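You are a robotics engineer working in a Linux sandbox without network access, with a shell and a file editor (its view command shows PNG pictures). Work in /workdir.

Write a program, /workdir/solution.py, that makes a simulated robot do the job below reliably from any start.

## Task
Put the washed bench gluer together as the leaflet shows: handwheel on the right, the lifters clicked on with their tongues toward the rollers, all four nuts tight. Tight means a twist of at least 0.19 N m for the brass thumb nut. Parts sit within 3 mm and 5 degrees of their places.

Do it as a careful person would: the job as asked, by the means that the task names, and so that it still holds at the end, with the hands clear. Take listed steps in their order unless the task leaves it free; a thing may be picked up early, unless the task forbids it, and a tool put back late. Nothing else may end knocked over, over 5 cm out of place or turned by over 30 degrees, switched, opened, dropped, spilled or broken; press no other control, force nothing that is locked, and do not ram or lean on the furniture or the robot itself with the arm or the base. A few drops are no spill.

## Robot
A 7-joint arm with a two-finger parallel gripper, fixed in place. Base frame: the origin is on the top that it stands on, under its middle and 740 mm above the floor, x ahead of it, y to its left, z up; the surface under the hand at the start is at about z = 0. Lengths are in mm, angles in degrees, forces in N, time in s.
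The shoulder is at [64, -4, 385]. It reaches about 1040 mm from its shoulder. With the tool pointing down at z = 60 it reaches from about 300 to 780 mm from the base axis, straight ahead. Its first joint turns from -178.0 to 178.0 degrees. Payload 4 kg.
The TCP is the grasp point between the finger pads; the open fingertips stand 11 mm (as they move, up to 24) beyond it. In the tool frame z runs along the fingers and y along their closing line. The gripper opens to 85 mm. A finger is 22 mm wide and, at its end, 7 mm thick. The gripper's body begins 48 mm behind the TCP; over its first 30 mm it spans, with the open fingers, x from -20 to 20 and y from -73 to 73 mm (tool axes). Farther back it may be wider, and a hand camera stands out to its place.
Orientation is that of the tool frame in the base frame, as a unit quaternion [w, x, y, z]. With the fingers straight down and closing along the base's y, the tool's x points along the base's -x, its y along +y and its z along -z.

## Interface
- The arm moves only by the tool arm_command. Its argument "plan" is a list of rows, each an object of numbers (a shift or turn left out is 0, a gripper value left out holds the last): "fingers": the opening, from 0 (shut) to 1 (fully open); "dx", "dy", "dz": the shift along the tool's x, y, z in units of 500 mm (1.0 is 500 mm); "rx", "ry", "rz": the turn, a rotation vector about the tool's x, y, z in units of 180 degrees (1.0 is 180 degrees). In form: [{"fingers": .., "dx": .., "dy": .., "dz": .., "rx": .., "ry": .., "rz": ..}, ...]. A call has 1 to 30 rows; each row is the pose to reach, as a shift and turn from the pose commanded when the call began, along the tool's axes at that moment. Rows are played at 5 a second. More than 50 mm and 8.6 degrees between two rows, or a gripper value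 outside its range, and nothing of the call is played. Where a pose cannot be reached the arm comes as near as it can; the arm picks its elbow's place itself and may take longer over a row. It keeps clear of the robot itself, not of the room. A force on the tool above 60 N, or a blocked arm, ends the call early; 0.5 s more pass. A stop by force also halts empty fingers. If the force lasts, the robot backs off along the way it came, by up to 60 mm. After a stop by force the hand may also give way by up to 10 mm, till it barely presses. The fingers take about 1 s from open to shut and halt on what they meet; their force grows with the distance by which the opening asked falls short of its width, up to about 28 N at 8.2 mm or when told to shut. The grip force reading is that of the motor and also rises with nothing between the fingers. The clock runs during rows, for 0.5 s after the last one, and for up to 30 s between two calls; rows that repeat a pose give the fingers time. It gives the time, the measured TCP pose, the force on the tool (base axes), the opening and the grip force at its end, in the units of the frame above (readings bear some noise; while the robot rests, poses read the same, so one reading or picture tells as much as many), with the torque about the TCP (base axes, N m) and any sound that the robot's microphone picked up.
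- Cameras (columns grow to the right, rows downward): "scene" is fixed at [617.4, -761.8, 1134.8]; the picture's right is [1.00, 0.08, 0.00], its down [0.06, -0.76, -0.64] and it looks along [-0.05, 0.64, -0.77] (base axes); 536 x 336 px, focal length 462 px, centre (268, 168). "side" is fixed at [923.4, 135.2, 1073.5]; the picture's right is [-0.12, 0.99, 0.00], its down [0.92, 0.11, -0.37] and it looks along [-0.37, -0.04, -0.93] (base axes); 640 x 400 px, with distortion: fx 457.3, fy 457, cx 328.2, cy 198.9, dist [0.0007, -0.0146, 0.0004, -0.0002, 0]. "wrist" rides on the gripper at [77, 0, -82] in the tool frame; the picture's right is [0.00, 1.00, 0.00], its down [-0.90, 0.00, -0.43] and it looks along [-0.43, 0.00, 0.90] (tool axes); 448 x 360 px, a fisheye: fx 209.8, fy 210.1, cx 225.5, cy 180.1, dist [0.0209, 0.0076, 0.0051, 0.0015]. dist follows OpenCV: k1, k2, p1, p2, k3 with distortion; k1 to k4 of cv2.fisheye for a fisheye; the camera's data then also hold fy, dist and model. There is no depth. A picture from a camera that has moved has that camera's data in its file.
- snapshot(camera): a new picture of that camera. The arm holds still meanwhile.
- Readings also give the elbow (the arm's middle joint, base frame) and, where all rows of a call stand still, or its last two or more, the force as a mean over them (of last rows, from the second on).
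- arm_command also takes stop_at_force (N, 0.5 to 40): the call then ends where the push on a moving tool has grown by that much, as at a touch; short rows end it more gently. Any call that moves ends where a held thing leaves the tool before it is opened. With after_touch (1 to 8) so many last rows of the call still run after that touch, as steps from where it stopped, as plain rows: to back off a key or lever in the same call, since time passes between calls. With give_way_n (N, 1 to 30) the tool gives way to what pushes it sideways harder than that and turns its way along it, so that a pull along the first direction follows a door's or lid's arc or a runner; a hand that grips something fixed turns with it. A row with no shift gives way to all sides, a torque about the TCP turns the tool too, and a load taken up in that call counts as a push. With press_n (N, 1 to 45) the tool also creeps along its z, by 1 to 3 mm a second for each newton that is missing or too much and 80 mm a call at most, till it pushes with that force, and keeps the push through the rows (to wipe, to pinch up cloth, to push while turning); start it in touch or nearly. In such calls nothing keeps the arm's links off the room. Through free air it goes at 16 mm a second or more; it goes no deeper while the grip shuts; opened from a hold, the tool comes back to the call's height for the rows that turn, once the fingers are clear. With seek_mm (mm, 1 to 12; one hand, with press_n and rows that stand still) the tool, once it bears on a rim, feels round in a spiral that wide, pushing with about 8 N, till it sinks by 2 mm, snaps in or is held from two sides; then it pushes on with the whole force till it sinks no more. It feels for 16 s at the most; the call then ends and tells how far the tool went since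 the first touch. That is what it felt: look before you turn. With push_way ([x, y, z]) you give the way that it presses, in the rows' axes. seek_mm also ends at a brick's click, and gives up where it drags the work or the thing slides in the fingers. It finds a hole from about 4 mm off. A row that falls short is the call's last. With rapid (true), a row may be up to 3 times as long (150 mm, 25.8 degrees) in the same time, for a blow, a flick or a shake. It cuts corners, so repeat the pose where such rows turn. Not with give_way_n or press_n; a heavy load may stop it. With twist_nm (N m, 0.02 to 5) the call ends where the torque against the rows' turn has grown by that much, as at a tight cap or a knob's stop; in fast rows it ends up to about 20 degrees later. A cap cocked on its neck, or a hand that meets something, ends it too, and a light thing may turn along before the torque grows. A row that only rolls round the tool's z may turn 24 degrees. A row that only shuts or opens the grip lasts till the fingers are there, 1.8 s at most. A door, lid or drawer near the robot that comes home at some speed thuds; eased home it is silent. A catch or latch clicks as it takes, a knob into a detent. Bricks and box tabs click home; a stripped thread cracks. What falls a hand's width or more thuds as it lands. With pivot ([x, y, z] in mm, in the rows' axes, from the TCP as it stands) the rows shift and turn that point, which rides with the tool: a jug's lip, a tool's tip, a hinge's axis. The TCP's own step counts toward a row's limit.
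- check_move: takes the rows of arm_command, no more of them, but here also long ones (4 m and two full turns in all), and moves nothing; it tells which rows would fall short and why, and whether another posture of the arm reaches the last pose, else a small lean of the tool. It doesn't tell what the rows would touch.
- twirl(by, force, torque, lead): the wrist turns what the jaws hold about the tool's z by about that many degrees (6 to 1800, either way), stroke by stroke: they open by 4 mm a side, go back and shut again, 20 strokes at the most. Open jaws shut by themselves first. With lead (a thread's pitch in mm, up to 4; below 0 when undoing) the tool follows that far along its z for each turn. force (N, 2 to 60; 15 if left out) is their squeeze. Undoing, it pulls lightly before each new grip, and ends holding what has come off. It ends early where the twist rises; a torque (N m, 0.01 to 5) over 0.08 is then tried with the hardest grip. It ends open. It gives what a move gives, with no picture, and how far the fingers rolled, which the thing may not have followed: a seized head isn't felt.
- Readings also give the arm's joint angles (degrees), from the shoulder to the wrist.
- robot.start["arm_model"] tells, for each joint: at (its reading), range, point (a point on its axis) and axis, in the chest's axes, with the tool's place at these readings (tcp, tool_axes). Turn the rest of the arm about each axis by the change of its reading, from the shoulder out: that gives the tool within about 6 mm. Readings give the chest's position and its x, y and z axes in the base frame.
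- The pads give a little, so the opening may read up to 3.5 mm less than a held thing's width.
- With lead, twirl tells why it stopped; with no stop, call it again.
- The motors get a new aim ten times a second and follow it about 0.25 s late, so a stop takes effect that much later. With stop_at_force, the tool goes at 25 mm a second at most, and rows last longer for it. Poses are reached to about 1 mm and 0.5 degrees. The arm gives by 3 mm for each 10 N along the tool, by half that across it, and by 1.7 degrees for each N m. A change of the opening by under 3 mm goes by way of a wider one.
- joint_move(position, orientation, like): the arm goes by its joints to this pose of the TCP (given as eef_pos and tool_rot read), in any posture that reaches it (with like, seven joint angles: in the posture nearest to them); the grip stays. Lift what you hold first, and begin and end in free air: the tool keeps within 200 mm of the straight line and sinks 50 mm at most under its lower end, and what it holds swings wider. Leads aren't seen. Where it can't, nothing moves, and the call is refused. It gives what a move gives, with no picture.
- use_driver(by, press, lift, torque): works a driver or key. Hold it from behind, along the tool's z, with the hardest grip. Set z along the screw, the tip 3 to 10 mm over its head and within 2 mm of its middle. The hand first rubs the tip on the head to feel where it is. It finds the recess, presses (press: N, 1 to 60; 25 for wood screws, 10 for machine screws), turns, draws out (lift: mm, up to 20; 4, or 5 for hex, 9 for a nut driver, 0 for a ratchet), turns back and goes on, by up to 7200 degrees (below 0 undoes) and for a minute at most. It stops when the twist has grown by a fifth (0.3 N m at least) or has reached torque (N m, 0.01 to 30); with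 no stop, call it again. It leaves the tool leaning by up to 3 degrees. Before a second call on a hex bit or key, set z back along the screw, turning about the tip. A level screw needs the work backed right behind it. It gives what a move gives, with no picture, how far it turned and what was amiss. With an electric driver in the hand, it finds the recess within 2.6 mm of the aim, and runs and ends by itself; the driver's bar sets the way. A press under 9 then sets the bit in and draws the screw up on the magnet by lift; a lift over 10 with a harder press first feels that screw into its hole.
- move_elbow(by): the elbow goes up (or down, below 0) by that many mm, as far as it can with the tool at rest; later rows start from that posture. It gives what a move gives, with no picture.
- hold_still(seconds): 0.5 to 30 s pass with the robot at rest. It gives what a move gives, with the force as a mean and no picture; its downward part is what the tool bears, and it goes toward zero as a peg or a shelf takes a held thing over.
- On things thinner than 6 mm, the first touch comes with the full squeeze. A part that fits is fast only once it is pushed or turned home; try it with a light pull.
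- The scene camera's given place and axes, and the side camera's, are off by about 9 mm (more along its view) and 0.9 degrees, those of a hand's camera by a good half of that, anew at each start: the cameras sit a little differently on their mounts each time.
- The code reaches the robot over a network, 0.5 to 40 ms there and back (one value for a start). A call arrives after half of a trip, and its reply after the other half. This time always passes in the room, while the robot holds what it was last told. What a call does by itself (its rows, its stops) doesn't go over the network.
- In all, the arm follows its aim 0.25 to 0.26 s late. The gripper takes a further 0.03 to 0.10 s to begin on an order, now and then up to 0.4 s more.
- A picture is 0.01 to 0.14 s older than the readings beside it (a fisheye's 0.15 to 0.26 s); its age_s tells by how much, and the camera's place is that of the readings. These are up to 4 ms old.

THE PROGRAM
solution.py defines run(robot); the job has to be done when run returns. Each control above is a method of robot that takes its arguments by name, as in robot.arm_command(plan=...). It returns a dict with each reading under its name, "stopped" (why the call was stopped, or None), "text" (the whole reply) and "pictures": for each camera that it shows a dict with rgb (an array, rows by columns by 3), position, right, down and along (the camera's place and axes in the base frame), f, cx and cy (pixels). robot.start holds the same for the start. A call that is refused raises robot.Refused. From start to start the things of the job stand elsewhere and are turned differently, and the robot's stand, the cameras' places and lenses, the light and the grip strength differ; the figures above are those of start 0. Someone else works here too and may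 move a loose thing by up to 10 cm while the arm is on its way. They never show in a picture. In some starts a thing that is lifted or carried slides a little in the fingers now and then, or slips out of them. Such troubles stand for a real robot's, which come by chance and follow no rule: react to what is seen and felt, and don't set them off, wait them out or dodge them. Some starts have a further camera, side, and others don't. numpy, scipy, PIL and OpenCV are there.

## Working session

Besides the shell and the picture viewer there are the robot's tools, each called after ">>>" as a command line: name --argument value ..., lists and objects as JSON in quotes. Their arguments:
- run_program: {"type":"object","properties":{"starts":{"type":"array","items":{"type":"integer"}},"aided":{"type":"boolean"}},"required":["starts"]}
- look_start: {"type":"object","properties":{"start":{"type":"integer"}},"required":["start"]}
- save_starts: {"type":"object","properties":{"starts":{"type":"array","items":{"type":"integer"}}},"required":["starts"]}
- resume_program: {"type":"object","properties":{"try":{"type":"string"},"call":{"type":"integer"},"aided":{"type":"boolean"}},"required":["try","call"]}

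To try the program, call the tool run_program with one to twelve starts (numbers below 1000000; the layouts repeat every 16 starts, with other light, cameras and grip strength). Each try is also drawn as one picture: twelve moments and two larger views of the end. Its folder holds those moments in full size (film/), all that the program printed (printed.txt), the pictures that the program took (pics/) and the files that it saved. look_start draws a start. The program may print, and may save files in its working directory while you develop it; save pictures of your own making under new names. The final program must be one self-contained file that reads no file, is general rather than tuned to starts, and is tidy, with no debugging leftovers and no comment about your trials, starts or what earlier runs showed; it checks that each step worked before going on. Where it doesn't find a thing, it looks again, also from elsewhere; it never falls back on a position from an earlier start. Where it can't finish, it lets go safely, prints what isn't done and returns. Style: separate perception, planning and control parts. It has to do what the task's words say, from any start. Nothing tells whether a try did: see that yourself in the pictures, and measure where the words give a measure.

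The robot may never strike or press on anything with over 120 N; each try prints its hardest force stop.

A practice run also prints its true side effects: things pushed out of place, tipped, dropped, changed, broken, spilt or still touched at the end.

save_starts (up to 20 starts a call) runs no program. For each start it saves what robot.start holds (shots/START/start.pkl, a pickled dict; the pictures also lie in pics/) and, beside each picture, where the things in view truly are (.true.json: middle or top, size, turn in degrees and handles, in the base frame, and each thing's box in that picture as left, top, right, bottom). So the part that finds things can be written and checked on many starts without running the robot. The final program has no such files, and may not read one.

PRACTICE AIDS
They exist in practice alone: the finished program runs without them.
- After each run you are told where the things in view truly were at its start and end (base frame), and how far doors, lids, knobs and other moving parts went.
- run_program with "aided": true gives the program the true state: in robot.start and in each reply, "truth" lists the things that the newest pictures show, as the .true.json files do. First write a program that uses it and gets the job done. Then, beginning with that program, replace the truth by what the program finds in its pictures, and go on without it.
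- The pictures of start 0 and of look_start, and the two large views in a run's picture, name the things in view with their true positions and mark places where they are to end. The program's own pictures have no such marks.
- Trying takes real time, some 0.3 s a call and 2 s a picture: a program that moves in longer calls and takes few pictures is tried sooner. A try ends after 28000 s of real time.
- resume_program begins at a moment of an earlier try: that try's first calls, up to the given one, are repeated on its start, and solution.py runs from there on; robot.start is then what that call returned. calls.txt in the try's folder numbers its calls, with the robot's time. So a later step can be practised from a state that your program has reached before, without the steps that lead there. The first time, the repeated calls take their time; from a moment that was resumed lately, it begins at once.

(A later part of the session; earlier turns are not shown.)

```bash
cd /workdir; cat src/d_percep.py src/e_find.py src/f_scene.py
```

```text
# ================================================================== perception

CAMERA_MOUNT = pose((77, 0, -82), turn_about(Y, -25.55) @ turn_about(Z, 90))


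def tones(rgb):
    """Each pixel's warmth, greenness and lightness, as logarithms: light and colour cast only shift them."""
    log = np.log(rgb + 6)
    return np.stack([log[..., 0] - log[..., 2], log[..., 1] - (log[..., 0] + log[..., 2]) / 2, log[..., 1]], -1)


def bench_tone(rgb):
    """The tones of the bench: the warmest of the common browns among these pixels."""
    found = tones(rgb.reshape(-1, 3))
    found = found[(np.abs(found[:, 1]) < 0.1) & (found[:, 2] > np.log(45))]
    counts, edges = np.histogram(found[:, 0], 70, (0.05, 0.75))
    counts = np.convolve(counts, np.hanning(11), "same")
    peaks = (counts >= np.roll(counts, 1)) & (counts >= np.roll(counts, -1)) & (counts >= 0.4 * counts.max())
    found = found[np.abs(found[:, 0] - edges[:-1][peaks][-1]) < 0.07]
    return np.r_[np.median(found[:, :2], 0), np.percentile(found[:, 2], 70)] if len(found) else np.array([0.3, 0, 4.9])


def paint_maps(rgb, bench):
    """How much each pixel looks like each paint, judged against the bench's tones."""
    warm, green, light = np.moveaxis(tones(cv2.GaussianBlur(rgb, (0, 0), 0.7)) - bench.astype(np.float32), -1, 0)
    blue = ramp(-warm, 0.6, 0.8) * ramp(green, 0.25, 0.15)
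    grey = ramp(-warm, 0.09, 0.18) * (1 - blue) * ramp(np.abs(green), 0.18, 0.1)
    glint = ramp(rgb[..., :2].min(2), 225, 245)
    return {"blue": blue, "grey": grey, "steel": grey,
            "bench": ramp(np.abs(warm), 0.2, 0.1) * ramp(np.abs(green), 0.1, 0.05),
            "black": grey * ramp(light, -0.3, -0.65),
            "white": grey * ramp(light, -0.65, -0.3),
            "paper": grey * ramp(light, 0.05, 0.35),
            "brass": np.maximum(ramp(warm, 0.25, 0.45) * ramp(green, 0.02, 0.08), 0.6 * glint),
            "red": ramp(warm, 0.2, 0.4) * ramp(green, -0.08, -0.18),
            "wood": ramp(warm, 0.06, 0.16) * ramp(warm, 0.7, 0.5) * ramp(green, -0.08, -0.03)}


def sample(image, uv, how=cv2.INTER_LINEAR):
    uv = np.asarray(uv, np.float32)
    if uv.ndim == 2:
        return sample(image, uv[None], how)[0] if len(uv) else np.zeros((0,) + image.shape[2:])
    return cv2.remap(image, uv[..., 0], uv[..., 1], how)


class View:
    """A picture and its camera.  A picture from the hand also knows the tool's pose and opening."""

    def __init__(self, picture, opening=None, bench=None):
        self.rgb, self.bench = picture["rgb"].astype(np.float32), bench
        u, _, vt = np.linalg.svd(np.array([picture[k] for k in ("right", "down", "along")]).T)
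        self.given = pose(picture["position"], u @ vt)
        self.focus = np.array([picture["f"], picture.get("fy", picture["f"])])
        self.centre = np.array([picture["cx"], picture["cy"]])
        self.fisheye = picture.get("model") == "fisheye"
        self.dist = np.array(picture.get("dist", np.zeros(5)), float)
        self.opening = opening
        self.correct(np.eye(4), np.zeros(3), 7)

    def correct(self, mount, offset, margin=3):
        """Applies the mount's error (camera frame) and the readings' offset (base frame)."""
        self.pose = shifted(self.given, offset) @ mount
        self.eye = self.pose[:3, 3]
        self.tool = shifted(self.given, offset) @ inverse(CAMERA_MOUNT)
        self.clear = np.zeros(self.rgb.shape[:2], np.float32)
        self.clear[4:-4, 4:-4] = 1
        if self.fisheye:
            v, u = np.indices(self.clear.shape)
            self.clear[np.hypot(u - self.centre[0], v - self.centre[1]) > 1.07 * self.focus[0]] = 0
        if self.opening is not None:
            self.clear *= 1 - self.silhouette(hand_shape(self.opening).solids[:-2], self.tool, margin)

    def paints(self):
        maps = paint_maps(self.rgb, bench_tone(self.rgb) if self.bench is None else self.bench)
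        return {paint: (255 * m).astype(np.uint8) for paint, m in maps.items()}

    def paint_at(self, paint, uv):
        return sample(self.paints[paint], uv) / 255

    def slopes(self):
        """The products xx, xy and yy of the colours' relative slopes."""
        soft = cv2.GaussianBlur(self.rgb, (0, 0), 0.8)
        gx, gy = (cv2.Sobel(soft, -1, *d) / 8 / (soft.mean(2, keepdims=True) + 40) for d in ((1, 0), (0, 1)))
        return np.dstack([(gx * gx).mean(2), (gx * gy).mean(2), (gy * gy).mean(2)])

    def project(self, P, camera=None):
        camera = self.pose if camera is None else camera
        Q = (P - camera[:3, 3]) @ camera[:3, :3]
        k = self.dist
        if self.fisheye:
            r = np.hypot(Q[..., 0], Q[..., 1]) + 1e-9
            a = np.minimum(np.arctan2(r, Q[..., 2]), 1.45)
            scale = a * np.polyval([k[3], k[2], k[1], k[0], 1], a * a) / r
        else:
            depth = np.maximum(Q[..., 2], 1.0)
            scale = np.polyval([k[4], k[1], k[0], 1], np.minimum((Q[..., :2] ** 2).sum(-1) / depth ** 2, 1.0)) / depth
        return Q[..., :2] * scale[..., None] * self.focus + self.centre

    def silhouette(self, solids, T, margin):
        mask = np.zeros(self.rgb.shape[:2], np.uint8)
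        for solid in solids:
            uv = np.clip(self.project(apply(T, solid.wire)), -3000, 3000)
            cv2.fillConvexPoly(mask, cv2.convexHull(uv.round().astype(np.int32)), 1)
        return cv2.dilate(mask, np.ones((2 * margin + 1,) * 2, np.uint8))

    def sees(self, P, blockers=()):
        """Which points are in the picture and hidden neither by the hand nor by the given things."""
        seen = sample(self.clear, self.project(P)) > 0.99
        for thing in blockers:
            back = inverse(thing.T)
            eye, Q = apply(back, self.eye), apply(back, P)
            ray = unit(Q - eye)
            near = seen & (np.linalg.norm(eye - (ray @ eye)[:, None] * ray, axis=1) < thing.shape.radius + 1)
            if near.any():
                seen[near] = ~thing.shape.hides(eye, Q[near], -0.1)
        return seen


def visible_edges(shape, T, view, blockers):
    """The shape's edge points that the view shows, their directions, and a weight that is low where edges crowd."""
    eye = apply(inverse(T), view.eye)
    P, along = shape.edges(eye)
    keep = ~shape.hides(eye, P)
    keep[keep] = view.sees(apply(T, P[keep]), blockers)
    P, along = P[keep], along[keep]
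    uv = view.project(apply(T, P))
    step = view.project(apply(T, P + 0.1 * along)) - uv
    t = unit(step)
    weight = np.minimum(np.linalg.norm(step, axis=1) * 10 * shape.step / 2.5, 1.0)
    i, j = cKDTree(uv).query_pairs(3.5, output_type="ndarray").T
    across = np.abs((uv[i] - uv[j])[:, 0] * t[i, 1] - (uv[i] - uv[j])[:, 1] * t[i, 0])
    close = (across > 0.5) & (across < 2.2) & (np.abs((t[i] * t[j]).sum(1)) > 0.95)
    weight[np.union1d(i[close], j[close])] *= 0.2
    return P, along, weight


def measure_edges(view, W, along, reach):
    """Looks across each edge point for a step in colour: the picture's normal, the offset and the contrast."""
    uv = view.project(W)
    t = unit(view.project(W + 0.1 * along) - uv)
    n = np.c_[-t[:, 1], t[:, 0]]
    s = np.arange(-reach - 1.25, reach + 1.26, 0.25)
    lines = uv[:, None] + s[:, None] * n[:, None]
    profile = sum(sample(view.rgb, lines + k * t[:, None], cv2.INTER_CUBIC) for k in (-1, 0, 1)) / 3
    step, s = np.linalg.norm(profile[:, 6:] - profile[:, :-6], axis=2), s[3:-3]
    peak = (step[:, 1:-1] >= step[:, 2:]) & (step[:, 1:-1] > step[:, :-2])
    merit = np.where(peak, np.sqrt(step[:, 1:-1]) * np.exp(-(s[1:-1] / reach) ** 2), 0)
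    rows, i = np.arange(len(W)), merit.argmax(1) + 1
    a, b, c = step[rows, i - 1], step[rows, i], step[rows, i + 1]
    offset = s[i] + np.clip(0.125 * (a - c) / np.minimum(a - 2 * b + c, -1e-6), -0.2, 0.2)
    contrast = np.where(merit.max(1) > 0, b / (np.linalg.norm(profile[rows, i + 3], axis=1) + 60), 0)
    return n, offset, contrast


def slide_to_fit(shape, T, view, moves, blockers=()):
    """Of the poses that these moves (base frame) make of T, the one whose edges answer best to the picture."""
    P, along, weight = (a[::2] for a in visible_edges(shape, T, view, blockers))
    if len(P) < 5:
        return T
    poses = np.array(moves) @ T
    W = P @ poses[:, :3, :3].transpose(0, 2, 1) + poses[:, None, :3, 3]
    uv = view.project(W)
    tx, ty = np.moveaxis(unit(view.project(W + 0.1 * along @ poses[:, :3, :3].transpose(0, 2, 1)) - uv), -1, 0)
    xx, xy, yy = np.moveaxis(sample(view.slopes, uv), -1, 0)
    across = np.maximum(xx * ty * ty - 2 * xy * tx * ty + yy * tx * tx, 0)
    answer = ramp(np.sqrt(across) - np.sqrt(np.maximum(xx + yy - across, 0)), 0.005, 0.05) * sample(view.clear, uv)
    return poses[(answer @ weight).argmax()]


def level_shifts(span, step):
    steps = np.arange(-span, span + step / 2, step)
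    return [pose((x, y, 0)) for x in steps for y in steps]


def fit_pose(shape, T, views, slack, blockers=(), reaches=(4, 3, 2, 1.5), axes=np.eye(3), pivot=None):
    """Moves the shape till its edges lie on those in the pictures.

    slack: how far it may be off along (mm) and about (degrees) the given axes.
    """
    pivot = (shape.low + shape.high) / 2 if pivot is None else pivot
    prior, moved = 1 / np.maximum(np.r_[slack[:3], np.radians(slack[3:])], 1e-6) ** 2, np.zeros(6)
    for round_, reach in enumerate(reaches):
        if round_ % 2 == 0:
            edges = [visible_edges(shape, T, view, blockers) for view in views]
        centre, rows = apply(T, pivot), []
        for view, (P, along, weight) in zip(views, edges):
            if len(P) < 5:
                continue
            W = apply(T, P)
            n, offset, contrast = measure_edges(view, W, along @ T[:3, :3].T, reach)
            g = ((view.project(W + 0.01 * np.eye(3)[:, None]) - view.project(W)) * n).sum(2).T * 100
            rows.append(np.c_[g @ axes, np.cross(W - centre, g) @ axes, offset, weight * ramp(contrast, 0.03, 0.14)])
        if not rows:
            break
        rows = np.vstack(rows)
        J, offset, weight, x = rows[:, :6], rows[:, 6], rows[:, 7], np.zeros(6)
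        for i in range(5):
            w = weight / (1 + ((offset - J @ x) / (reach * (0.25 if i else 1.0))) ** 2)
            x = np.linalg.solve(J.T @ (J * w[:, None]) + np.diag(prior), J.T @ (w * offset) - prior * moved)
        moved += x
        T = pose(centre + axes @ x[:3], turn(axes @ x[3:])) @ pose(-centre) @ T
    return T


def evidence(shape, T, views, blockers=()):
    """The share of the shape's visible edges that the pictures show, the share of its skin in the right paint,
    and the share of it that the best view shows at all."""
    found = total = painted = skin = shown = 0.0
    for view in views:
        P, along, weight = visible_edges(shape, T, view, blockers)
        if len(P) < 5:
            continue
        play = np.clip(0.8 * view.focus[0] / np.linalg.norm(view.eye - apply(T, P.mean(0))), 1.0, 1.6)
        _, offset, contrast = measure_edges(view, apply(T, P), along @ T[:3, :3].T, 2.0 * play)
        found += (weight * ramp(contrast, 0.04, 0.1) * ramp(np.abs(offset) / play, 1.3, 0.6)).sum()
        total += weight.sum()
        eye = apply(inverse(T), view.eye)
        facing = (unit(eye - shape.skin) * shape.skin_normals).sum(1)
        front = np.flatnonzero(facing > 0.15)
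        front = front[~shape.hides(eye, shape.skin[front])]
        seen = front[view.sees(apply(T, shape.skin[front]), blockers)]
        shown = max(shown, facing[seen].sum() / (facing[front].sum() + 1e-9))
        area = facing / ((shape.skin - eye) ** 2).sum(1)
        for paint in set(shape.paint[seen]):
            i = seen[shape.paint[seen] == paint]
            painted += area[i] @ view.paint_at(paint, view.project(apply(T, shape.skin[i])))
            skin += area[i].sum()
    return found / (total + 3.0), painted / (skin + 1e-12), shown


class Chart:
    """A patch of the bench seen from straight above: the views' paints, laid on level planes and averaged."""

    def __init__(self, views, origin, half, cell, blockers=()):
        self.views, self.origin, self.cell, self.layers = views, origin, cell, {}
        self.grid = np.stack(np.meshgrid(*[np.arange(-h, h + cell / 2, cell) for h in half]), -1)
        self.clear = [(v.clear * np.prod([1 - v.silhouette(b.shape.solids, b.T, 0) for b in blockers], 0))
                      .astype(np.float32) for v in views]

    def layer(self, paint, z):
        if (paint, z) not in self.layers:
            P = apply(self.origin, np.dstack([self.grid, np.full(self.grid.shape[:2], z)]))
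            total, weight = 0.0, 1e-3
            for view, clear in zip(self.views, self.clear):
                uv, off = view.project(P), view.eye - P
                span = np.linalg.norm(off, axis=-1)
                w = sample(clear, uv) * (view.focus[0] / span) ** 2 * (off[..., 2] / span) ** 2
                total, weight = total + w * view.paint_at(paint, uv), weight + w
            self.layers[paint, z] = (total / weight).astype(np.float32)
        return self.layers[paint, z]

    def best_places(self, paint, stencil, yaws, count, apart, least):
        """The level poses at which a stencil (points with weights) answers best to a paint."""
        P, weights = stencil
        r = int(np.linalg.norm(P[:, :2], axis=1).max() / self.cell) + 1
        answers = []
        for yaw in yaws:
            ij = ((P @ turn_about(Z, yaw).T)[:, :2] / self.cell).round().astype(int) + r
            answer = 0.0
            for z in np.unique(P[:, 2]):
                kernel, on = np.zeros((2 * r + 1,) * 2, np.float32), P[:, 2] == z
                np.add.at(kernel, (ij[on, 1], ij[on, 0]), weights[on])
                answer = answer + cv2.filter2D(self.layer(paint, z), -1, kernel, borderType=cv2.BORDER_CONSTANT)
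            answers.append(answer)
        answers = np.array(answers)
        best, places = answers.max(0), []
        while len(places) < count and best.max() > least:
            i, j = np.unravel_index(best.argmax(), best.shape)
            places.append(self.origin @ flat_pose(*self.grid[i, j], 0, yaws[answers[:, i, j].argmax()]))
            best[np.linalg.norm(self.grid - self.grid[i, j], axis=-1) < apart] = -1
        return places


def outline_stencil(kind, lie, cell, rim):
    """Points with positive weight over the thing's footprint and with negative weight just around it."""
    painted = Shape([s for s in kind.shape.solids if s.paint == kind.paint], step=8.0)
    corners = apply(lie, painted.corners)
    low, high = corners.min(0), corners.max(0)
    step = 0.7 * cell
    x, y = np.meshgrid(*[np.arange(low[i] - rim - step / 2, high[i] + rim + step, step) for i in (0, 1)])
    P = np.c_[x.ravel(), y.ravel(), np.full(x.size, round(0.4 * low[2] + 0.6 * min(high[2], 40)))]
    back = inverse(lie)
    inside = painted.hides(apply(back, 1e5 * Z), apply(back, P - 100 * Z), 0.0)
    gap = cv2.distanceTransform((~inside).reshape(x.shape).astype(np.uint8), cv2.DIST_L2, 3).ravel() * step
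    around = (gap > cell) & (gap <= rim + cell)
    weights = inside / inside.sum() - 0.8 * around / around.sum()
    return P[weights != 0], weights[weights != 0]


def leaflet_stencil():
    def sheet(xs, zs):
        return np.array([(x, -96 + z * 151 / 265, z) for x in xs for z in zs])
    heights = (25.0, 90.0, 170.0, 240.0)
    on = sheet(np.linspace(-200, 200, 21), heights)
    off = np.vstack([sheet((-250, -235, 235, 250), heights), sheet(np.linspace(-200, 200, 9), (290.0,)),
                     [(x, -115, 0) for x in np.linspace(-200, 200, 9)]])
    return np.vstack([on, off]), np.r_[np.full(len(on), 1 / len(on)), np.full(len(off), -0.8 / len(off))]


def guess_frames(views, centre, half):
    """Rough level poses of the frame, the likeliest first; each may be turned by half a turn."""
    stencil = outline_stencil(FRAME, np.eye(4), 6.0, 40.0)
    chart = Chart(views, flat_pose(*centre[:2]), (half, half), 6.0)
    return chart.best_places("grey", stencil, np.arange(0, 180, 4.0), 4, 120, 0.25)


def sight_frame(view, T):
    """The frame near T as one view shows it, while the camera's mounting is not yet known well."""
    tries = []
    for rise in (0, -8, 8):
        U = slide_to_fit(FRAME.shape, shifted(T, rise * Z), view, level_shifts(22, 2.0))
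        U = fit_pose(FRAME.shape, U, [view], (10, 10, 10, 2, 2, 4), reaches=(5, 4, 3, 2, 1.5, 1.5))
        tries.append(Thing(FRAME, U, evidence(FRAME.shape, U, [view])[0], view))
        if tries[-1].score > 0.72:
            break
    return max(tries, key=lambda t: t.score)


def find_frame(view, centre):
    """The frame anywhere around centre, or None."""
    tries = [sight_frame(view, guess @ flat_pose(0, -8, 0, yaw) @ pose(8 * Y))
             for guess in guess_frames([view], centre, 330)[:2] for yaw in (0, 180)]
    return max((t for t in tries if t.score > 0.55), key=lambda t: t.score, default=None)


def solve_mount(sightings, offset):
    """The hand camera's mounting error and the frame's level pose that explain all sightings of the frame."""
    P = FRAME.shape.points[::len(FRAME.shape.points) // 40]
    marks = []
    for sighting in sightings:
        view, W = sighting.view, apply(sighting.T, P)
        seen = view.sees(W)
        marks.append((view, P[seen], view.project(W[seen])))

    def unpack(x):
        return pose(x[:3], turn(np.radians(x[3:6]))), flat_pose(*x[6:])

    def misfit(x):
        mount, T = unpack(x)
        off = [(v.project(apply(T, Q), shifted(v.given, offset) @ mount) - uv).ravel() for v, Q, uv in marks]
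        return np.concatenate(off + [x[:3] / 15, x[3:6] / 1.5, x[8:9] / 0.15])

    T = sightings[0].T
    return unpack(least_squares(misfit, np.r_[np.zeros(6), T[:2, 3], 0, yaw_of(T)], loss="soft_l1", f_scale=0.5).x)


def find_leaflet(views, frame):
    """The leaflet's stand behind the frame, or None."""
    chart = Chart(views, frame.T @ pose(300 * Y), (560, 340), 10.0)
    tries = []
    for T in chart.best_places("paper", leaflet_stencil(), np.arange(-44, 45, 4.0), 3, 50, 0.1):
        T = fit_pose(LEAFLET.shape, T, views, (20, 20, 0, 0, 0, 6), [frame], reaches=(8, 6, 4, 3, 2, 2))
        tries.append(Thing(LEAFLET, T, evidence(LEAFLET.shape, T, views, [frame])[0]))
    return max(tries, key=lambda t: t.score, default=None)


def bench_tone_around(view, frame):
    P = apply(frame.T, [(x, y, 0) for x in range(-250, 251, 6) for y in range(-160, 131, 6)])
    return bench_tone(sample(view.rgb, view.project(P[view.sees(P, [frame])])))


def best_views(views, point, blockers, count):
    """The views that show a point largest, from directions that differ."""
    merit = {v: v.focus[0] / np.linalg.norm(v.eye - point) * unit(v.eye - point)[2]
             for v in views if v.sees(point[None], blockers)[0]}
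    chosen = []
    while merit and len(chosen) < count:
        chosen.append(max(merit, key=merit.get))
        seen_from = unit(chosen[-1].eye - point)
        merit = {v: m * (0.6 + 0.4 * ramp(degrees_apart(unit(v.eye - point), seen_from), 0, 30))
                 for v, m in merit.items() if v is not chosen[-1]}
    return chosen


def judge(kind, T, views, blockers):
    """How well the pictures bear out a thing at T, from 0 to 1."""
    edges, paint, shown = evidence(kind.shape, T, views, blockers)
    return edges * ramp(paint, 0.05, 0.55) * ramp(shown, 0.1, 0.35)


def fit_thing(kind, starts, views, blockers):
    """The thing that fits the views best near one of these poses; it keeps its height and lean if that will do."""
    def fits(poses, slack):
        poses = [fit_pose(kind.shape, T, views, slack, blockers, (4, 3, 2.5, 2, 1.5, 1.5), pivot=kind.middle)
                 for T in poses]
        return sorted((Thing(kind, T, judge(kind, T, views, blockers)) for T in poses), key=lambda t: -t.score)

    def slid(T):
        middle = apply(T, kind.middle)
        moves = [shift @ pose(middle, turn_about(Z, yaw)) @ pose(-middle)
                 for shift in level_shifts(12, 2.0) for yaw in ((0,) if kind.spin is Z else (-6, 0, 6))]
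        return slide_to_fit(kind.shape, T, views[0], moves, blockers)

    level, free = (6, 6, 0.3, 0.2, 0.2, 8), (6, 6, 6, 6, 6, 8)
    tries = fits(starts, level)
    if 0.2 < tries[0].score < 0.78:
        tries = sorted(tries + fits([slid(t.T) for t in tries[:2]], level), key=lambda t: -t.score)
    if 0.15 < tries[0].score < 0.78:
        freed = fits([t.T for t in tries[:3]], free)[0]
        if freed.score > tries[0].score + 0.08 and apply(freed.T, kind.shape.corners)[:, 2].min() > -2.5:
            return freed
    return tries[0]


@functools.lru_cache(maxsize=None)
def stencil_for(kind, lie, cell):
    return outline_stencil(kind, kind.lies[lie], cell, 7.0)


def candidates(kind, chart, blockers, lies):
    """Things of a kind that the chart and its views may show, in the given ways of lying."""
    length = np.ptp(kind.shape.corners[:, :2], axis=0).max()
    for lie in lies:
        turns = (0,) if lie == 0 and kind.turns_alike else (0, 180)
        steps = 1 if kind.spin is Z and lie == 0 else int(np.clip(length / 5, 12, 30))
        yaws = np.arange(steps * len(turns)) * 180 / steps
        stencil = stencil_for(kind, lie, chart.cell)
        for place in chart.best_places(kind.paint, stencil, yaws, kind.count + 3, 0.5 * length, 0.15):
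            views = best_views(chart.views, apply(place, kind.shape.high[2] * Z), blockers, 3)
            starts = [place @ flat_pose(0, 0, z - kind.heights[0], yaw) @ kind.lies[lie]
                      for yaw in turns for z in (kind.heights if lie == 0 else kind.heights[:1])]
            if views and all(t.shape.clearance(apply(inverse(t.T) @ place, [8 * Z])) > 0 for t in blockers if t.kind is kind):
                yield fit_thing(kind, starts, views, blockers)


def fit_held(kind, in_hand, pads, view, blockers):
    """A held thing as a view shows it, given its last pose in the tool frame and the pads' middle there.

    The pads leave it few ways to move, so a freer fit is taken only where it explains the picture clearly better.
    """
    T, axes, pivot = view.tool @ in_hand, view.tool[:3, :3], apply(inverse(in_hand), pads)
    best = Thing(kind, T, judge(kind, T, [view], blockers) - 0.03)
    for slack, price in (((2, 0, 0, 0, 0, 0), 0.0), ((4, 0, 4, 0, 6, 0), 0.08)):
        U = fit_pose(kind.shape, T, [view], slack, blockers, (5, 4, 3, 2, 1.5, 1.5), axes, pivot)
        found = Thing(kind, U, judge(kind, U, [view], blockers) - price)
        log("   fit", best.score, found.score + price, apply(inverse(view.tool) @ U, pivot) - pads, np.degrees(rotvec_of(axes.T @ U[:3, :3] @ T[:3, :3].T @ axes)))
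        best = max(best, found, key=lambda t: t.score)
    return best


class Scene:
    """What is known of the bench: fixed things, fitted parts, loose things, and doubtful sightings."""

    SURE, DOUBTFUL = 0.55, 0.3
    SEARCH_ORDER = (TABLE, GLUE_ROLLER, FEED_ROLLER, TROUGH, ROLLER_REST, TABLE_REST, BLOCK, LIFTER, NUT, STRAP)

    def __init__(self):
        self.frame, self.bare = None, []
        self.fixed, self.fitted, self.loose, self.hints = [Thing(STAND, np.eye(4))], [], [], []

    def things(self, *without):
        return [t for t in self.fixed + self.fitted + self.loose if t not in without]

    def missing(self, kind):
        return kind.count - sum(t.kind is kind for t in self.loose + self.fitted)

    def review(self, view):
        """Refits the loose things that a view shows from close by, and forgets those that are gone."""
        for thing in [t for t in self.loose if np.linalg.norm(view.eye - t.middle) < 290]:
            others, kind = self.things(thing), thing.kind
            if evidence(kind.shape, thing.T, [view], others)[2] > 0.45:
                about = pose(thing.middle, turn_about(Z, 180)) @ pose(-thing.middle)
                found = fit_thing(kind, [thing.T] + [about @ thing.T] * (not kind.turns_alike), [view], others)
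                if found.score > min(0.5, 0.8 * thing.score):
                    thing.T, thing.score, thing.view = found.T, found.score, view
                elif found.score < self.DOUBTFUL:
                    self.loose.remove(thing)

    def discover(self, views, origin, half, fallen=False):
        """Looks in a patch of the bench for the things that are missing."""
        chart = Chart(views, origin, half, 2.5, self.fixed + self.fitted)
        for kind in self.SEARCH_ORDER:
            if self.missing(kind) > 0:
                found = candidates(kind, chart, self.things(), range(len(kind.lies) if fallen else 1))
                for thing in sorted(found, key=lambda t: -t.score):
                    if thing.score > self.DOUBTFUL and not self.overlaps(thing):
                        (self.loose if thing.score > self.SURE else self.hints).append(thing)

    def overlaps(self, thing):
        """Whether a good share of a thing would lie inside another one, or that one inside it."""
        def share(a, b):
            return np.mean(b.shape.clearance(apply(inverse(b.T) @ a.T, a.shape.skin)) < 1.0)
        return any(max(share(thing, t), share(t, thing)) > 0.3 for t in self.things() if gap(thing.shape, thing.T, t, 1) < 0)

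    def map_bare_bench(self, views):
        """Notes spots of bare bench, each with the distance to the nearest thing or edge."""
        chart = Chart(views, self.frame.T, (600, 300), 5.0, self.fixed)
        bare = cv2.medianBlur((chart.layer("bench", 0) > 0.5).astype(np.uint8), 3)
        room = cv2.distanceTransform(np.pad(bare, 1), cv2.DIST_L2, 5)[1:-1, 1:-1] * chart.cell
        spots = np.dstack([chart.grid, np.zeros(room.shape)])[::3, ::3].reshape(-1, 3)
        self.bare = [(p, r) for p, r in zip(apply(chart.origin, spots), room[::3, ::3].ravel()) if r > 25]
```

```bash
cd /workdir; cat src/g_plan.py src/h_grasp.py src/i_control.py
```

```text
# ==================================================================== planning

class Trouble(Exception):
    """A step did not go as it should."""


class Reach:
    """What the arm reaches with its elbow up.

    A tool pose has six coordinates here, in which straight lines keep the joints in range: the wrist's bearing
    and radius about the first joint, the TCP's height, the tool's lean (two) and its roll.
    """

    DOWN = np.diag([1.0, -1.0, -1.0])
    NEAREST, FARTHEST, MOST_ROLL, MOST_BEND = 258.0, 722.0, np.radians(163), 108.0

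    def __init__(self, start):
        model = start["arm_model"]
        points = np.array(model["point"] + [model["tcp"]]) + start["chest position"]
        self.shoulder = np.r_[points[0, :2], points[1, 2]]
        self.upper, self.fore, self.hand = np.linalg.norm(np.diff(points[1::2], axis=0), axis=1)

    def wrist(self, T):
        return T[:3, 3] - self.hand * T[:3, 2]

    def coordinates(self, T):
        off = self.wrist(T) - self.shoulder
        bearing = np.arctan2(off[1], off[0])
        R = turn(-bearing * Z) @ T[:3, :3]
        lean = unit([R[1, 2], -R[0, 2], 0]) * np.arccos(np.clip(-R[2, 2], -1, 1))
        x = turn(-lean) @ R[:, 0]
        return np.array([bearing, np.hypot(off[0], off[1]), T[2, 3], lean[0], lean[1], np.arctan2(x[1], x[0])])

    def pose_at(self, coordinates):
        """The pose with these coordinates, drawn in or pushed out to where the wrist can be."""
        bearing, radius, height, lean_x, lean_y, roll = coordinates
        R = turn(bearing * Z) @ turn((lean_x, lean_y, 0)) @ turn(roll * Z) @ self.DOWN
        rise = height - self.hand * R[2, 2] - self.shoulder[2]
        radius = np.clip(radius, *np.sqrt(np.maximum(np.square([self.NEAREST - 4, self.FARTHEST + 3]) - rise ** 2, 0)))
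        return pose(self.shoulder + (radius * np.cos(bearing), radius * np.sin(bearing), rise) + self.hand * R[:, 2], R)

    def elbow(self, T):
        off = self.wrist(T) - self.shoulder
        span = np.linalg.norm(off)
        along = (self.upper ** 2 - self.fore ** 2 + span ** 2) / (2 * span)
        up = unit(Z - off * off[2] / span ** 2)
        return self.shoulder + along * off / span + np.sqrt(max(self.upper ** 2 - along ** 2, 0)) * up

    def strain(self, T):
        """A cost that grows toward the arm's limits, and is infinite beyond them."""
        span = np.linalg.norm(self.wrist(T) - self.shoulder)
        if not self.NEAREST <= span <= self.FARTHEST:
            return np.inf
        bearing, _, _, sideways, _, roll = self.coordinates(T)
        bend = degrees_apart(unit(self.wrist(T) - self.elbow(T)), T[:3, 2])
        spare = np.degrees(self.MOST_ROLL - abs(roll) - 0.6 * abs(sideways))
        if spare < 0 or bend > self.MOST_BEND or abs(bearing) > 2.6:
            return np.inf
        return 3 * ramp(spare, 35, 0) + 2 * ramp(span, self.FARTHEST - 25, self.FARTHEST) + 2 * ramp(span, 290, 258)

    def joints(self, T):
        """Roughly the joint angles at T."""
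        bearing, *_, roll = np.degrees(self.coordinates(T))
        upper, fore = unit(self.elbow(T) - self.shoulder), unit(self.wrist(T) - self.elbow(T))
        slopes = [np.degrees(np.arctan2(d @ turn_about(Z, bearing)[:, 0], d[2])) for d in (upper, fore, T[:3, 2])]
        bends = (np.diff(slopes) + 180) % 360 - 180
        return [float(a) for a in (bearing, slopes[0], 0, bends[0], 0, bends[1], roll)]

    def links(self, T):
        """Points along the upper arm and the forearm."""
        elbow = self.elbow(T)
        return np.vstack([np.linspace(self.shoulder, elbow, 8)[3:], np.linspace(elbow, self.wrist(T), 8)])


class Space:
    """The free room among some things on the bench, for the hand and what it carries."""

    LINK_RADIUS = 58.0

    def __init__(self, reach, things, level):
        self.reach, self.things, self.level = reach, things, level

    def room(self, shape, T, horizon):
        least = min(horizon, apply(T, shape.corners)[:, 2].min() - self.level)
        return min([least] + [gap(shape, T, thing, horizon) for thing in self.things])

    def arm_room(self, T, opening, horizon, load=None):
        """The least gap around the hand, the arm, and a load given as (shape, pose in the tool frame)."""
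        least, links = self.room(hand_shape(opening), T, horizon), self.reach.links(T)
        for thing in self.things:
            if thing.kind in (LEAFLET, STAND):
                least = min(least, thing.shape.clearance(apply(inverse(thing.T), links)).min() - self.LINK_RADIUS)
        return least if load is None else min(least, self.room(load[0], T @ load[1], horizon))

    def leg(self, a, b):
        steps = np.abs(b - a) / (25 / max(a[1], b[1]), 25, 25, 0.08, 0.08, 0.12)
        return [self.reach.pose_at(s) for s in np.linspace(a, b, int(np.linalg.norm(steps)) + 2)[1:]]

    def route(self, A, B, opening, load=None, last_joint=0.0):
        """Poses that lead from A to B: up, across at the lowest free height, and down.  None if there is no way."""
        a, b = self.reach.coordinates(A), self.reach.coordinates(B)
        a[5] += 2 * np.pi * round((np.radians(last_joint) - a[5]) / (2 * np.pi))
        rooms = [self.arm_room(T, opening, 30.0, load) - 2.0 for T in (A, B)]
        if distance(A, B) < 25 and angle_between(A, B) < 10 and abs(a[5] - b[5]) < 1:
            return [B]
        for margin in (22.0, 10.0, 3.0):
            for height in np.arange(min(a[2], b[2]), max(a[2], b[2], 420) + 30, 30):
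                over_a, over_b = (np.r_[s[:2], max(s[2], height), s[3:]] for s in (a, b))
                legs = (self.leg(a, over_a), self.leg(over_a, over_b), self.leg(over_b, b))
                needs = (min(margin, rooms[0]), margin, min(margin, rooms[1]))
                if all(self.arm_room(T, opening, margin, load) >= needs[i] for i in (1, 0, 2) for T in legs[i]):
                    return sum(legs, [])[:-1] + [B]
        return None

    def viewpoints(self, target, span, now, wish=None):
        """Tool poses from which the hand camera looks at target, the handiest first.

        wish: the tool's lean toward the robot and its roll; without one, upright and rolled as it is now.
        """
        off, firm = target - self.reach.shoulder, 3 if wish else 1
        wish = wish or (0, np.degrees(self.reach.coordinates(now)[5]))
        options = []
        for lean, roll, far in itertools.product((0, -12, 12, -25, 25, -40), range(-150, 151, 25), (1.0, 1.25, 1.6)):
            R = (turn(np.arctan2(off[1], off[0]) * Z) @ turn_about(Y, lean) @ turn_about(Z, roll)
                 @ self.reach.DOWN @ CAMERA_MOUNT[:3, :3])
            T = pose(target - far * span * R[:, 2], R) @ inverse(CAMERA_MOUNT)
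            cost = (self.reach.strain(T) + firm * (0.15 * abs(lean - wish[0]) + abs(np.radians(roll - wish[1])))
                    + 25 * (far - 1) + 0.25 * max(degrees_apart(R[:, 2], -Z) - 30, 0))
            if np.isfinite(cost):
                options.append((cost, T))
        tall = [t for t in self.things if t.kind in (LEAFLET, STAND)]
        for _, T in sorted(options, key=lambda option: option[0]):
            eye = apply(T, CAMERA_MOUNT[:3, 3])
            hidden = any(t.shape.hides(apply(inverse(t.T), eye), apply(inverse(t.T), [target]))[0] for t in tall)
            if not hidden and self.arm_room(T, 85, 30.0) >= 27.0:
                yield T


def spun(kind, T, angles):
    """T turned about the thing's own axis of symmetry, counted from where its y axis is level."""
    if kind.spin is None:
        return [T]
    up = T[2, :3]
    level = np.degrees(np.arctan2(-up[1], up[2]) if kind.spin is X else np.arctan2(up[1], up[0]))
    return [T @ pose(R=turn_about(kind.spin, level + a)) for a in angles]


class Hold:
    """A way to take a thing: the tool's pose in the thing's frame, and the thing's pose in the shut hand."""

    HOVER = 70.0

    def __init__(self, thing, grip, grasp, in_hand, cost):
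        self.thing, self.grip, self.grasp, self.in_hand, self.cost = thing, grip, grasp, in_hand, cost
        self.opening = None

    @property
    def tool(self):
        return self.thing.T @ self.grasp

    def backed(self, by):
        return self.tool @ pose(-by * Z)

    @property
    def pads(self):
        return (fingertip(self.grip.width) - 6) * Z

    def shut_at(self, tool):
        """Allows for the tool having shut a little off its aim; across the pads the fingers put that right."""
        off = inverse(tool @ pose(self.pads)) @ self.tool @ pose(self.pads)
        slip = pose(off[:3, 3] * (1, 0, 1), turn(rotvec_of(off[:3, :3]) * Y))
        self.in_hand = pose(self.pads) @ slip @ pose(-self.pads) @ self.in_hand

    @property
    def load(self):
        return self.thing.shape, self.in_hand


def holds_of(thing, reach, askews=(0,)):
    """The holds that the arm reaches, the best first: square to the thing, over its middle, and deep.

    askews: angles by which the pads may lean against the faces; the thing then tips into line as they shut.
    """
    found = []
    for T, grip, side in itertools.product(spun(thing.kind, thing.T, range(-90, 90, 15)), thing.kind.grips, (1, -1)):
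        closing = side * grip.axis
        down = max((s * a for a in np.eye(3) for s in (1, -1) if a @ closing == 0), key=lambda a: -T[2, :3] @ a)
        if -T[2, :3] @ down < (0.6 if thing.kind.spin is X else 0.85) or (thing.kind.spin is X and down[0]):
            continue
        along, half = np.cross(closing, down), np.abs(down) @ grip.half
        deepest = min(2 * half - 2.5, 24.0)
        depths = np.linspace(deepest, grip.least, int(np.clip((deepest - grip.least) / 1.5, 0, 7)) + 1)
        for tilt, askew in itertools.product(range(-50, 51, 10), (0,) if thing.kind.spin is X else askews):
            R = turn_about(closing, tilt) @ np.c_[along, closing, down]
            sin, cos = np.sin(np.radians(tilt)), np.cos(np.radians(tilt))
            tips = grip.centre + np.sign(tilt) * 8 * ramp(abs(tilt), 5, 35) * cos * along - (half + 11 * abs(sin)) * down
            back, lopsided = pose(-fingertip(grip.width) * Z), turn_about(along, askew) @ R
            tool = T @ pose(tips + deepest * down, lopsided) @ back
            lean = degrees_apart(tool[:3, 2], -Z)
            cost = max(reach.strain(tool), reach.strain(tool @ pose(-Hold.HOVER * Z)), reach.strain(shifted(tool, 45 * Z)))
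            cost += grip.cost + 0.1 * lean + 0.05 * abs(tilt) + 0.7 * abs(askew)
            if lean > 56 or not np.isfinite(cost):
                continue
            for shift, depth in itertools.product(grip.shifts, depths):
                if depth - grip.width / 2 * np.sin(np.radians(abs(askew))) >= grip.least - 2:
                    at = tips + shift * along + depth * down
                    found.append(Hold(thing, grip, inverse(thing.T) @ T @ pose(at, lopsided) @ back, inverse(pose(at, R) @ back),
                                      cost + 0.12 * abs(shift) + 4 * (1 - depth / deepest)))
    return sorted(found, key=lambda hold: hold.cost)


class Planner:
    """Chooses how to take a thing so that it can be put on its seat, or put down where that becomes possible."""

    RELEASE_PLAY = 5.0

    def __init__(self, reach, scene):
        self.reach, self.scene = reach, scene

    def space(self, *without):
        return Space(self.reach, self.scene.things(*without), 0.0)

    def can_take(self, hold, space, margin):
        """Whether the hand gets in, shuts and lifts without touching anything else.  Sets the hold's opening."""
        width, tool = hold.grip.width, hold.tool
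        if any(space.arm_room(shifted(tool, rise * Z), width, 4.0) < margin for rise in (0, 20, 45)):
            return False
        for opening in np.minimum(width + np.array([16.0, 12.0, 8.0]), Arm.FULL_OPENING):
            if (gap(hand_shape(opening), tool, hold.thing, 4.0) > 1.5
                    and all(space.arm_room(hold.backed(by), opening, 4.0) >= margin for by in (0, 15, 35, hold.HOVER))):
                hold.opening = opening
                return True
        return False

    def placing(self, hold, goals, lean, rise, space):
        """The best of the goal poses at which the hand can put the thing down from above and let go, with its cost."""
        options = []
        for goal in goals:
            tool = goal @ inverse(hold.in_hand)
            tilt = degrees_apart(tool[:3, 2], -Z)
            if tilt < lean + 2:
                options.append((0.1 * tilt + max(self.reach.strain(tool), self.reach.strain(shifted(tool, rise * Z))),
                                len(options), goal, tool))
        for cost, _, goal, tool in sorted(o for o in options if np.isfinite(o[0]))[:8]:
            least = 3.5
            for up, play in itertools.product((0, 12, 30, rise), (0, self.RELEASE_PLAY)):
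                if least >= 1.2:
                    least = min(least, space.arm_room(shifted(tool, up * Z), hold.grip.width + play, 3.5) + 0.15 * play)
            if least >= 1.2:
                return cost + ramp(least, 3.5, 1.2), goal
        return np.inf, None

    def seat_goals(self, seat):
        goal = self.scene.frame.T @ seat.place
        return [T for twin in seat.kind.twins for T in spun(seat.kind, goal @ twin, range(-180, 180, 15))]

    def to_seat(self, thing, seat):
        """A hold and the goal pose that take a thing straight to its seat, or None."""
        space, goals, holds = self.space(thing), self.seat_goals(seat), holds_of(thing, self.reach)
        placings = {}
        for margin in (3.0, 1.2):
            best, least = None, np.inf
            for hold in itertools.takewhile(lambda h: h.cost < least - 0.3, holds):
                key = (hold.in_hand.round(1) + 0.0).tobytes()
                if key not in placings:
                    placings[key] = self.placing(hold, goals, seat.lean, seat.entry + 30, space)
                cost, goal = placings[key]
                if hold.cost + cost < least and self.can_take(hold, space, margin):
                    best, least = (hold, goal), hold.cost + cost
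            if best:
                return best
        return None

    def bare_spots(self, thing, count):
        """Bare spots of the bench within easy reach, with room around them for the thing and the fingers."""
        need = np.linalg.norm(thing.shape.high - thing.shape.low) / 2
        costs = []
        for spot, room in self.scene.bare:
            if room > 0.6 * need + 15:
                room = min([room] + [t.shape.clearance(apply(inverse(t.T), [spot + 6 * Z]))[0] for t in self.scene.things()])
                radius = np.linalg.norm((spot - self.reach.shoulder)[:2])
                costs.append((10 * ramp(room - need, 45, 0) + abs(radius - 470) / 40 + np.linalg.norm(spot - thing.middle) / 200,
                              len(costs), spot))
        spots = []
        for _, _, spot in sorted(costs):
            if len(spots) < count and all(np.linalg.norm(spot - other) > 60 for other in spots):
                spots.append(spot)
        return spots

    def resting_goals(self, thing, lie):
        """Poses in which a thing lies free on the bench."""
        kind, others = thing.kind, self.scene.things(thing)
        poses = [flat_pose(*spot[:2], 0, yaw) @ kind.lying(lie) for spot in self.bare_spots(thing, 3) for yaw in range(0, 360, 30)]
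        return [U for T in poses if all(gap(kind.shape, T, t, 20.0) > 15 for t in others)
                for twin in kind.twins for U in spun(kind, T @ twin, range(-180, 180, 45 if kind.spin is Z else 15))]

    def to_bench(self, thing, holds=None):
        """A hold and a goal pose that put a thing down on bare bench, as near upright as can be, or None."""
        space = self.space(thing)
        if holds is None:
            holds = holds_of(thing, self.reach, (0, -8, 8, -15, 15))
            holds = list(itertools.islice((h for h in holds if self.can_take(h, space, 1.5)), 60))
        for lie in sorted(thing.kind.lies, key=lambda T: -round(T[2, 2], 2)):
            goals = self.resting_goals(thing, lie)
            for hold in holds:
                goal = self.placing(hold, goals, 55, 45, space)[1]
                if goal is not None:
                    return hold, goal
        return None

    def in_the_way(self, thing):
        """A loose part that lies on top of the thing, or None."""
        for other in self.scene.loose:
            if other is not thing and other.kind in PARTS and other.middle[2] > thing.middle[2]:
                if min(gap(thing.shape, shifted(thing.T, rise * Z), other, 1.0) for rise in (4, 8, 14, 22)) < -1.5:
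                    return other
        return None


# ===================================================================== control

class Arm:
    """Moves the robot, and keeps its newest readings."""

    FULL_OPENING, CLEAR_HEIGHT = 85.0, 390.0

    def __init__(self, robot):
        self.robot, self.reach = robot, Reach(robot.start)
        self.note(robot.start)

    def note(self, reply):
        w, x, y, z = reply["tool_rot"]
        self.T = pose(reply["eef_pos"], Rotation.from_quat([x, y, z, w]).as_matrix())
        self.opening, self.force = reply["gripper_width"], np.array(reply["force"])
        self.reply, self.stopped = reply, reply["stopped"]

    def call(self, control, **arguments):
        try:
            self.note(getattr(self.robot, control)(**arguments))
        except self.robot.Refused as refusal:
            raise Trouble(f"the robot refused {control}: {refusal}") from None

    def rows(self, poses, opening=None):
        plan, spin = [], np.zeros(3)
        for T in poses:
            step = inverse(self.T) @ T
            short = rotvec_of(step[:3, :3])
            spin = min(short, short - 2 * np.pi * unit(short), key=lambda r: np.linalg.norm(r - spin))
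            values = np.r_[step[:3, 3] / 500, spin / np.pi]
            plan.append(dict(zip(("dx", "dy", "dz", "rx", "ry", "rz"), map(float, values))))
            if opening is not None:
                plan[-1]["fingers"] = float(np.clip(opening / self.FULL_OPENING, 0, 1))
        return plan

    def can_follow(self, path):
        """Asks the robot whether it would get through these poses."""
        keep = np.unique(np.linspace(0, len(path) - 1, 30).round().astype(int))
        try:
            return not self.robot.check_move(plan=self.rows([path[i] for i in keep])).get("would fall short")
        except self.robot.Refused:
            return True

    def follow(self, path, speed=45.0, opening=None, **options):
        """Goes through the poses at speed (mm a row), starting and stopping softly.  False if it was stopped."""
        path = [self.T] + list(path)
        rate = min(8.0, speed / 3)
        effort = np.cumsum([0] + [max(distance(A, B) / speed, angle_between(A, B) / rate, 1e-6)
                                  for A, B in zip(path, path[1:])])
        calls = int(effort[-1] / 20) + 1
        for start in np.arange(calls) * effort[-1] / calls:
            count = int(effort[-1] / calls + 1) + (4 if speed > 8 else 0)
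            pace = np.minimum(np.minimum(np.arange(count) + 1, (count - np.arange(count)) * 0.7), 3 if speed > 8 else 0.7)
            marks = np.interp(start + np.cumsum(pace) / pace.sum() * effort[-1] / calls, effort, np.arange(len(path)))
            poses = [between(path[i], path[i + 1], m - i) for m in marks for i in [min(int(m), len(path) - 2)]]
            self.call("arm_command", plan=self.rows(poses, opening), **options)
            if self.stopped or distance(self.T, poses[-1]) > 12:
                return False
        return True

    def feel(self, T, force, speed=4.0):
        """Goes straight to T, or until it touches something.  False if it did."""
        return self.follow([T], speed, stop_at_force=force)

    def settle(self, T, tolerance, tries=4):
        """Corrects the pose by small steps till the readings are within tolerance."""
        for _ in range(tries):
            if distance(self.T, T) < tolerance and angle_between(self.T, T) < 0.3:
                break
            self.call("arm_command", plan=self.rows([between(self.T, T, 0.5), between(self.T, T, 0.85)]))

    def press(self, force, seek=None):
        """Pushes straight down with a force; with seek it first feels round for the way in."""
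        options = {"seek_mm": seek} if seek else {}
        self.call("arm_command", plan=[{}] * 3, press_n=force, push_way=(-self.T[2, :3]).tolist(), **options)

    def set_fingers(self, opening):
        self.call("arm_command", plan=self.rows([self.T] * 3, opening))

    def elbow_off(self):
        return np.linalg.norm(self.reach.elbow(self.T) - self.reply["elbow"])

    def raise_elbow(self):
        """Brings the elbow back over the arm, since the plans count on that."""
        if 70 < self.elbow_off() < 200:
            self.call("move_elbow", by=float(max(self.reach.elbow(self.T)[2] - self.reply["elbow"][2], 0) + 5))

    def unwind(self, B):
        """Changes to the elbow-up posture, high over everything, and ends above B."""
        here, there = self.reach.coordinates(self.T), self.reach.coordinates(B)
        height = self.CLEAR_HEIGHT
        if here[2] < height:
            self.follow([self.reach.pose_at(np.r_[here[:2], z, here[3:]]) for z in np.linspace(here[2], height, 8)[1:]])
        if self.T[2, 3] < height - 40:
            raise Trouble("the arm cannot rise to change its posture")
        T = self.reach.pose_at((there[0], np.clip(there[1], 380, 600), height, 0, 0, there[5]))
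        x, y, z, w = map(float, Rotation.from_matrix(T[:3, :3]).as_quat())
        self.call("joint_move", position=T[:3, 3].tolist(), orientation=[w, x, y, z], like=self.reach.joints(T))

    def travel(self, B, space, opening, load=None, speed=45.0):
        """Goes to B through free room.  With a load the grip stays as it is."""
        self.raise_elbow()
        for attempt in range(2):
            path = space.route(self.T, B, max(opening, self.opening), load, self.reply["joint angles"][6])
            if path is None:
                raise Trouble("there is no free way for the hand")
            if (attempt or self.elbow_off() < 200) and self.can_follow(path):
                if not self.follow(path, speed, None if load else opening):
                    raise Trouble(f"the arm stopped on its way: {self.stopped}")
                return self.raise_elbow()
            if not attempt:
                self.unwind(B)
        raise Trouble("the place is out of the arm's reach")

    def picture(self, camera="wrist"):
        self.call("hold_still", seconds=0.6)
        return self.robot.snapshot(camera=camera)["pictures"][camera]
```

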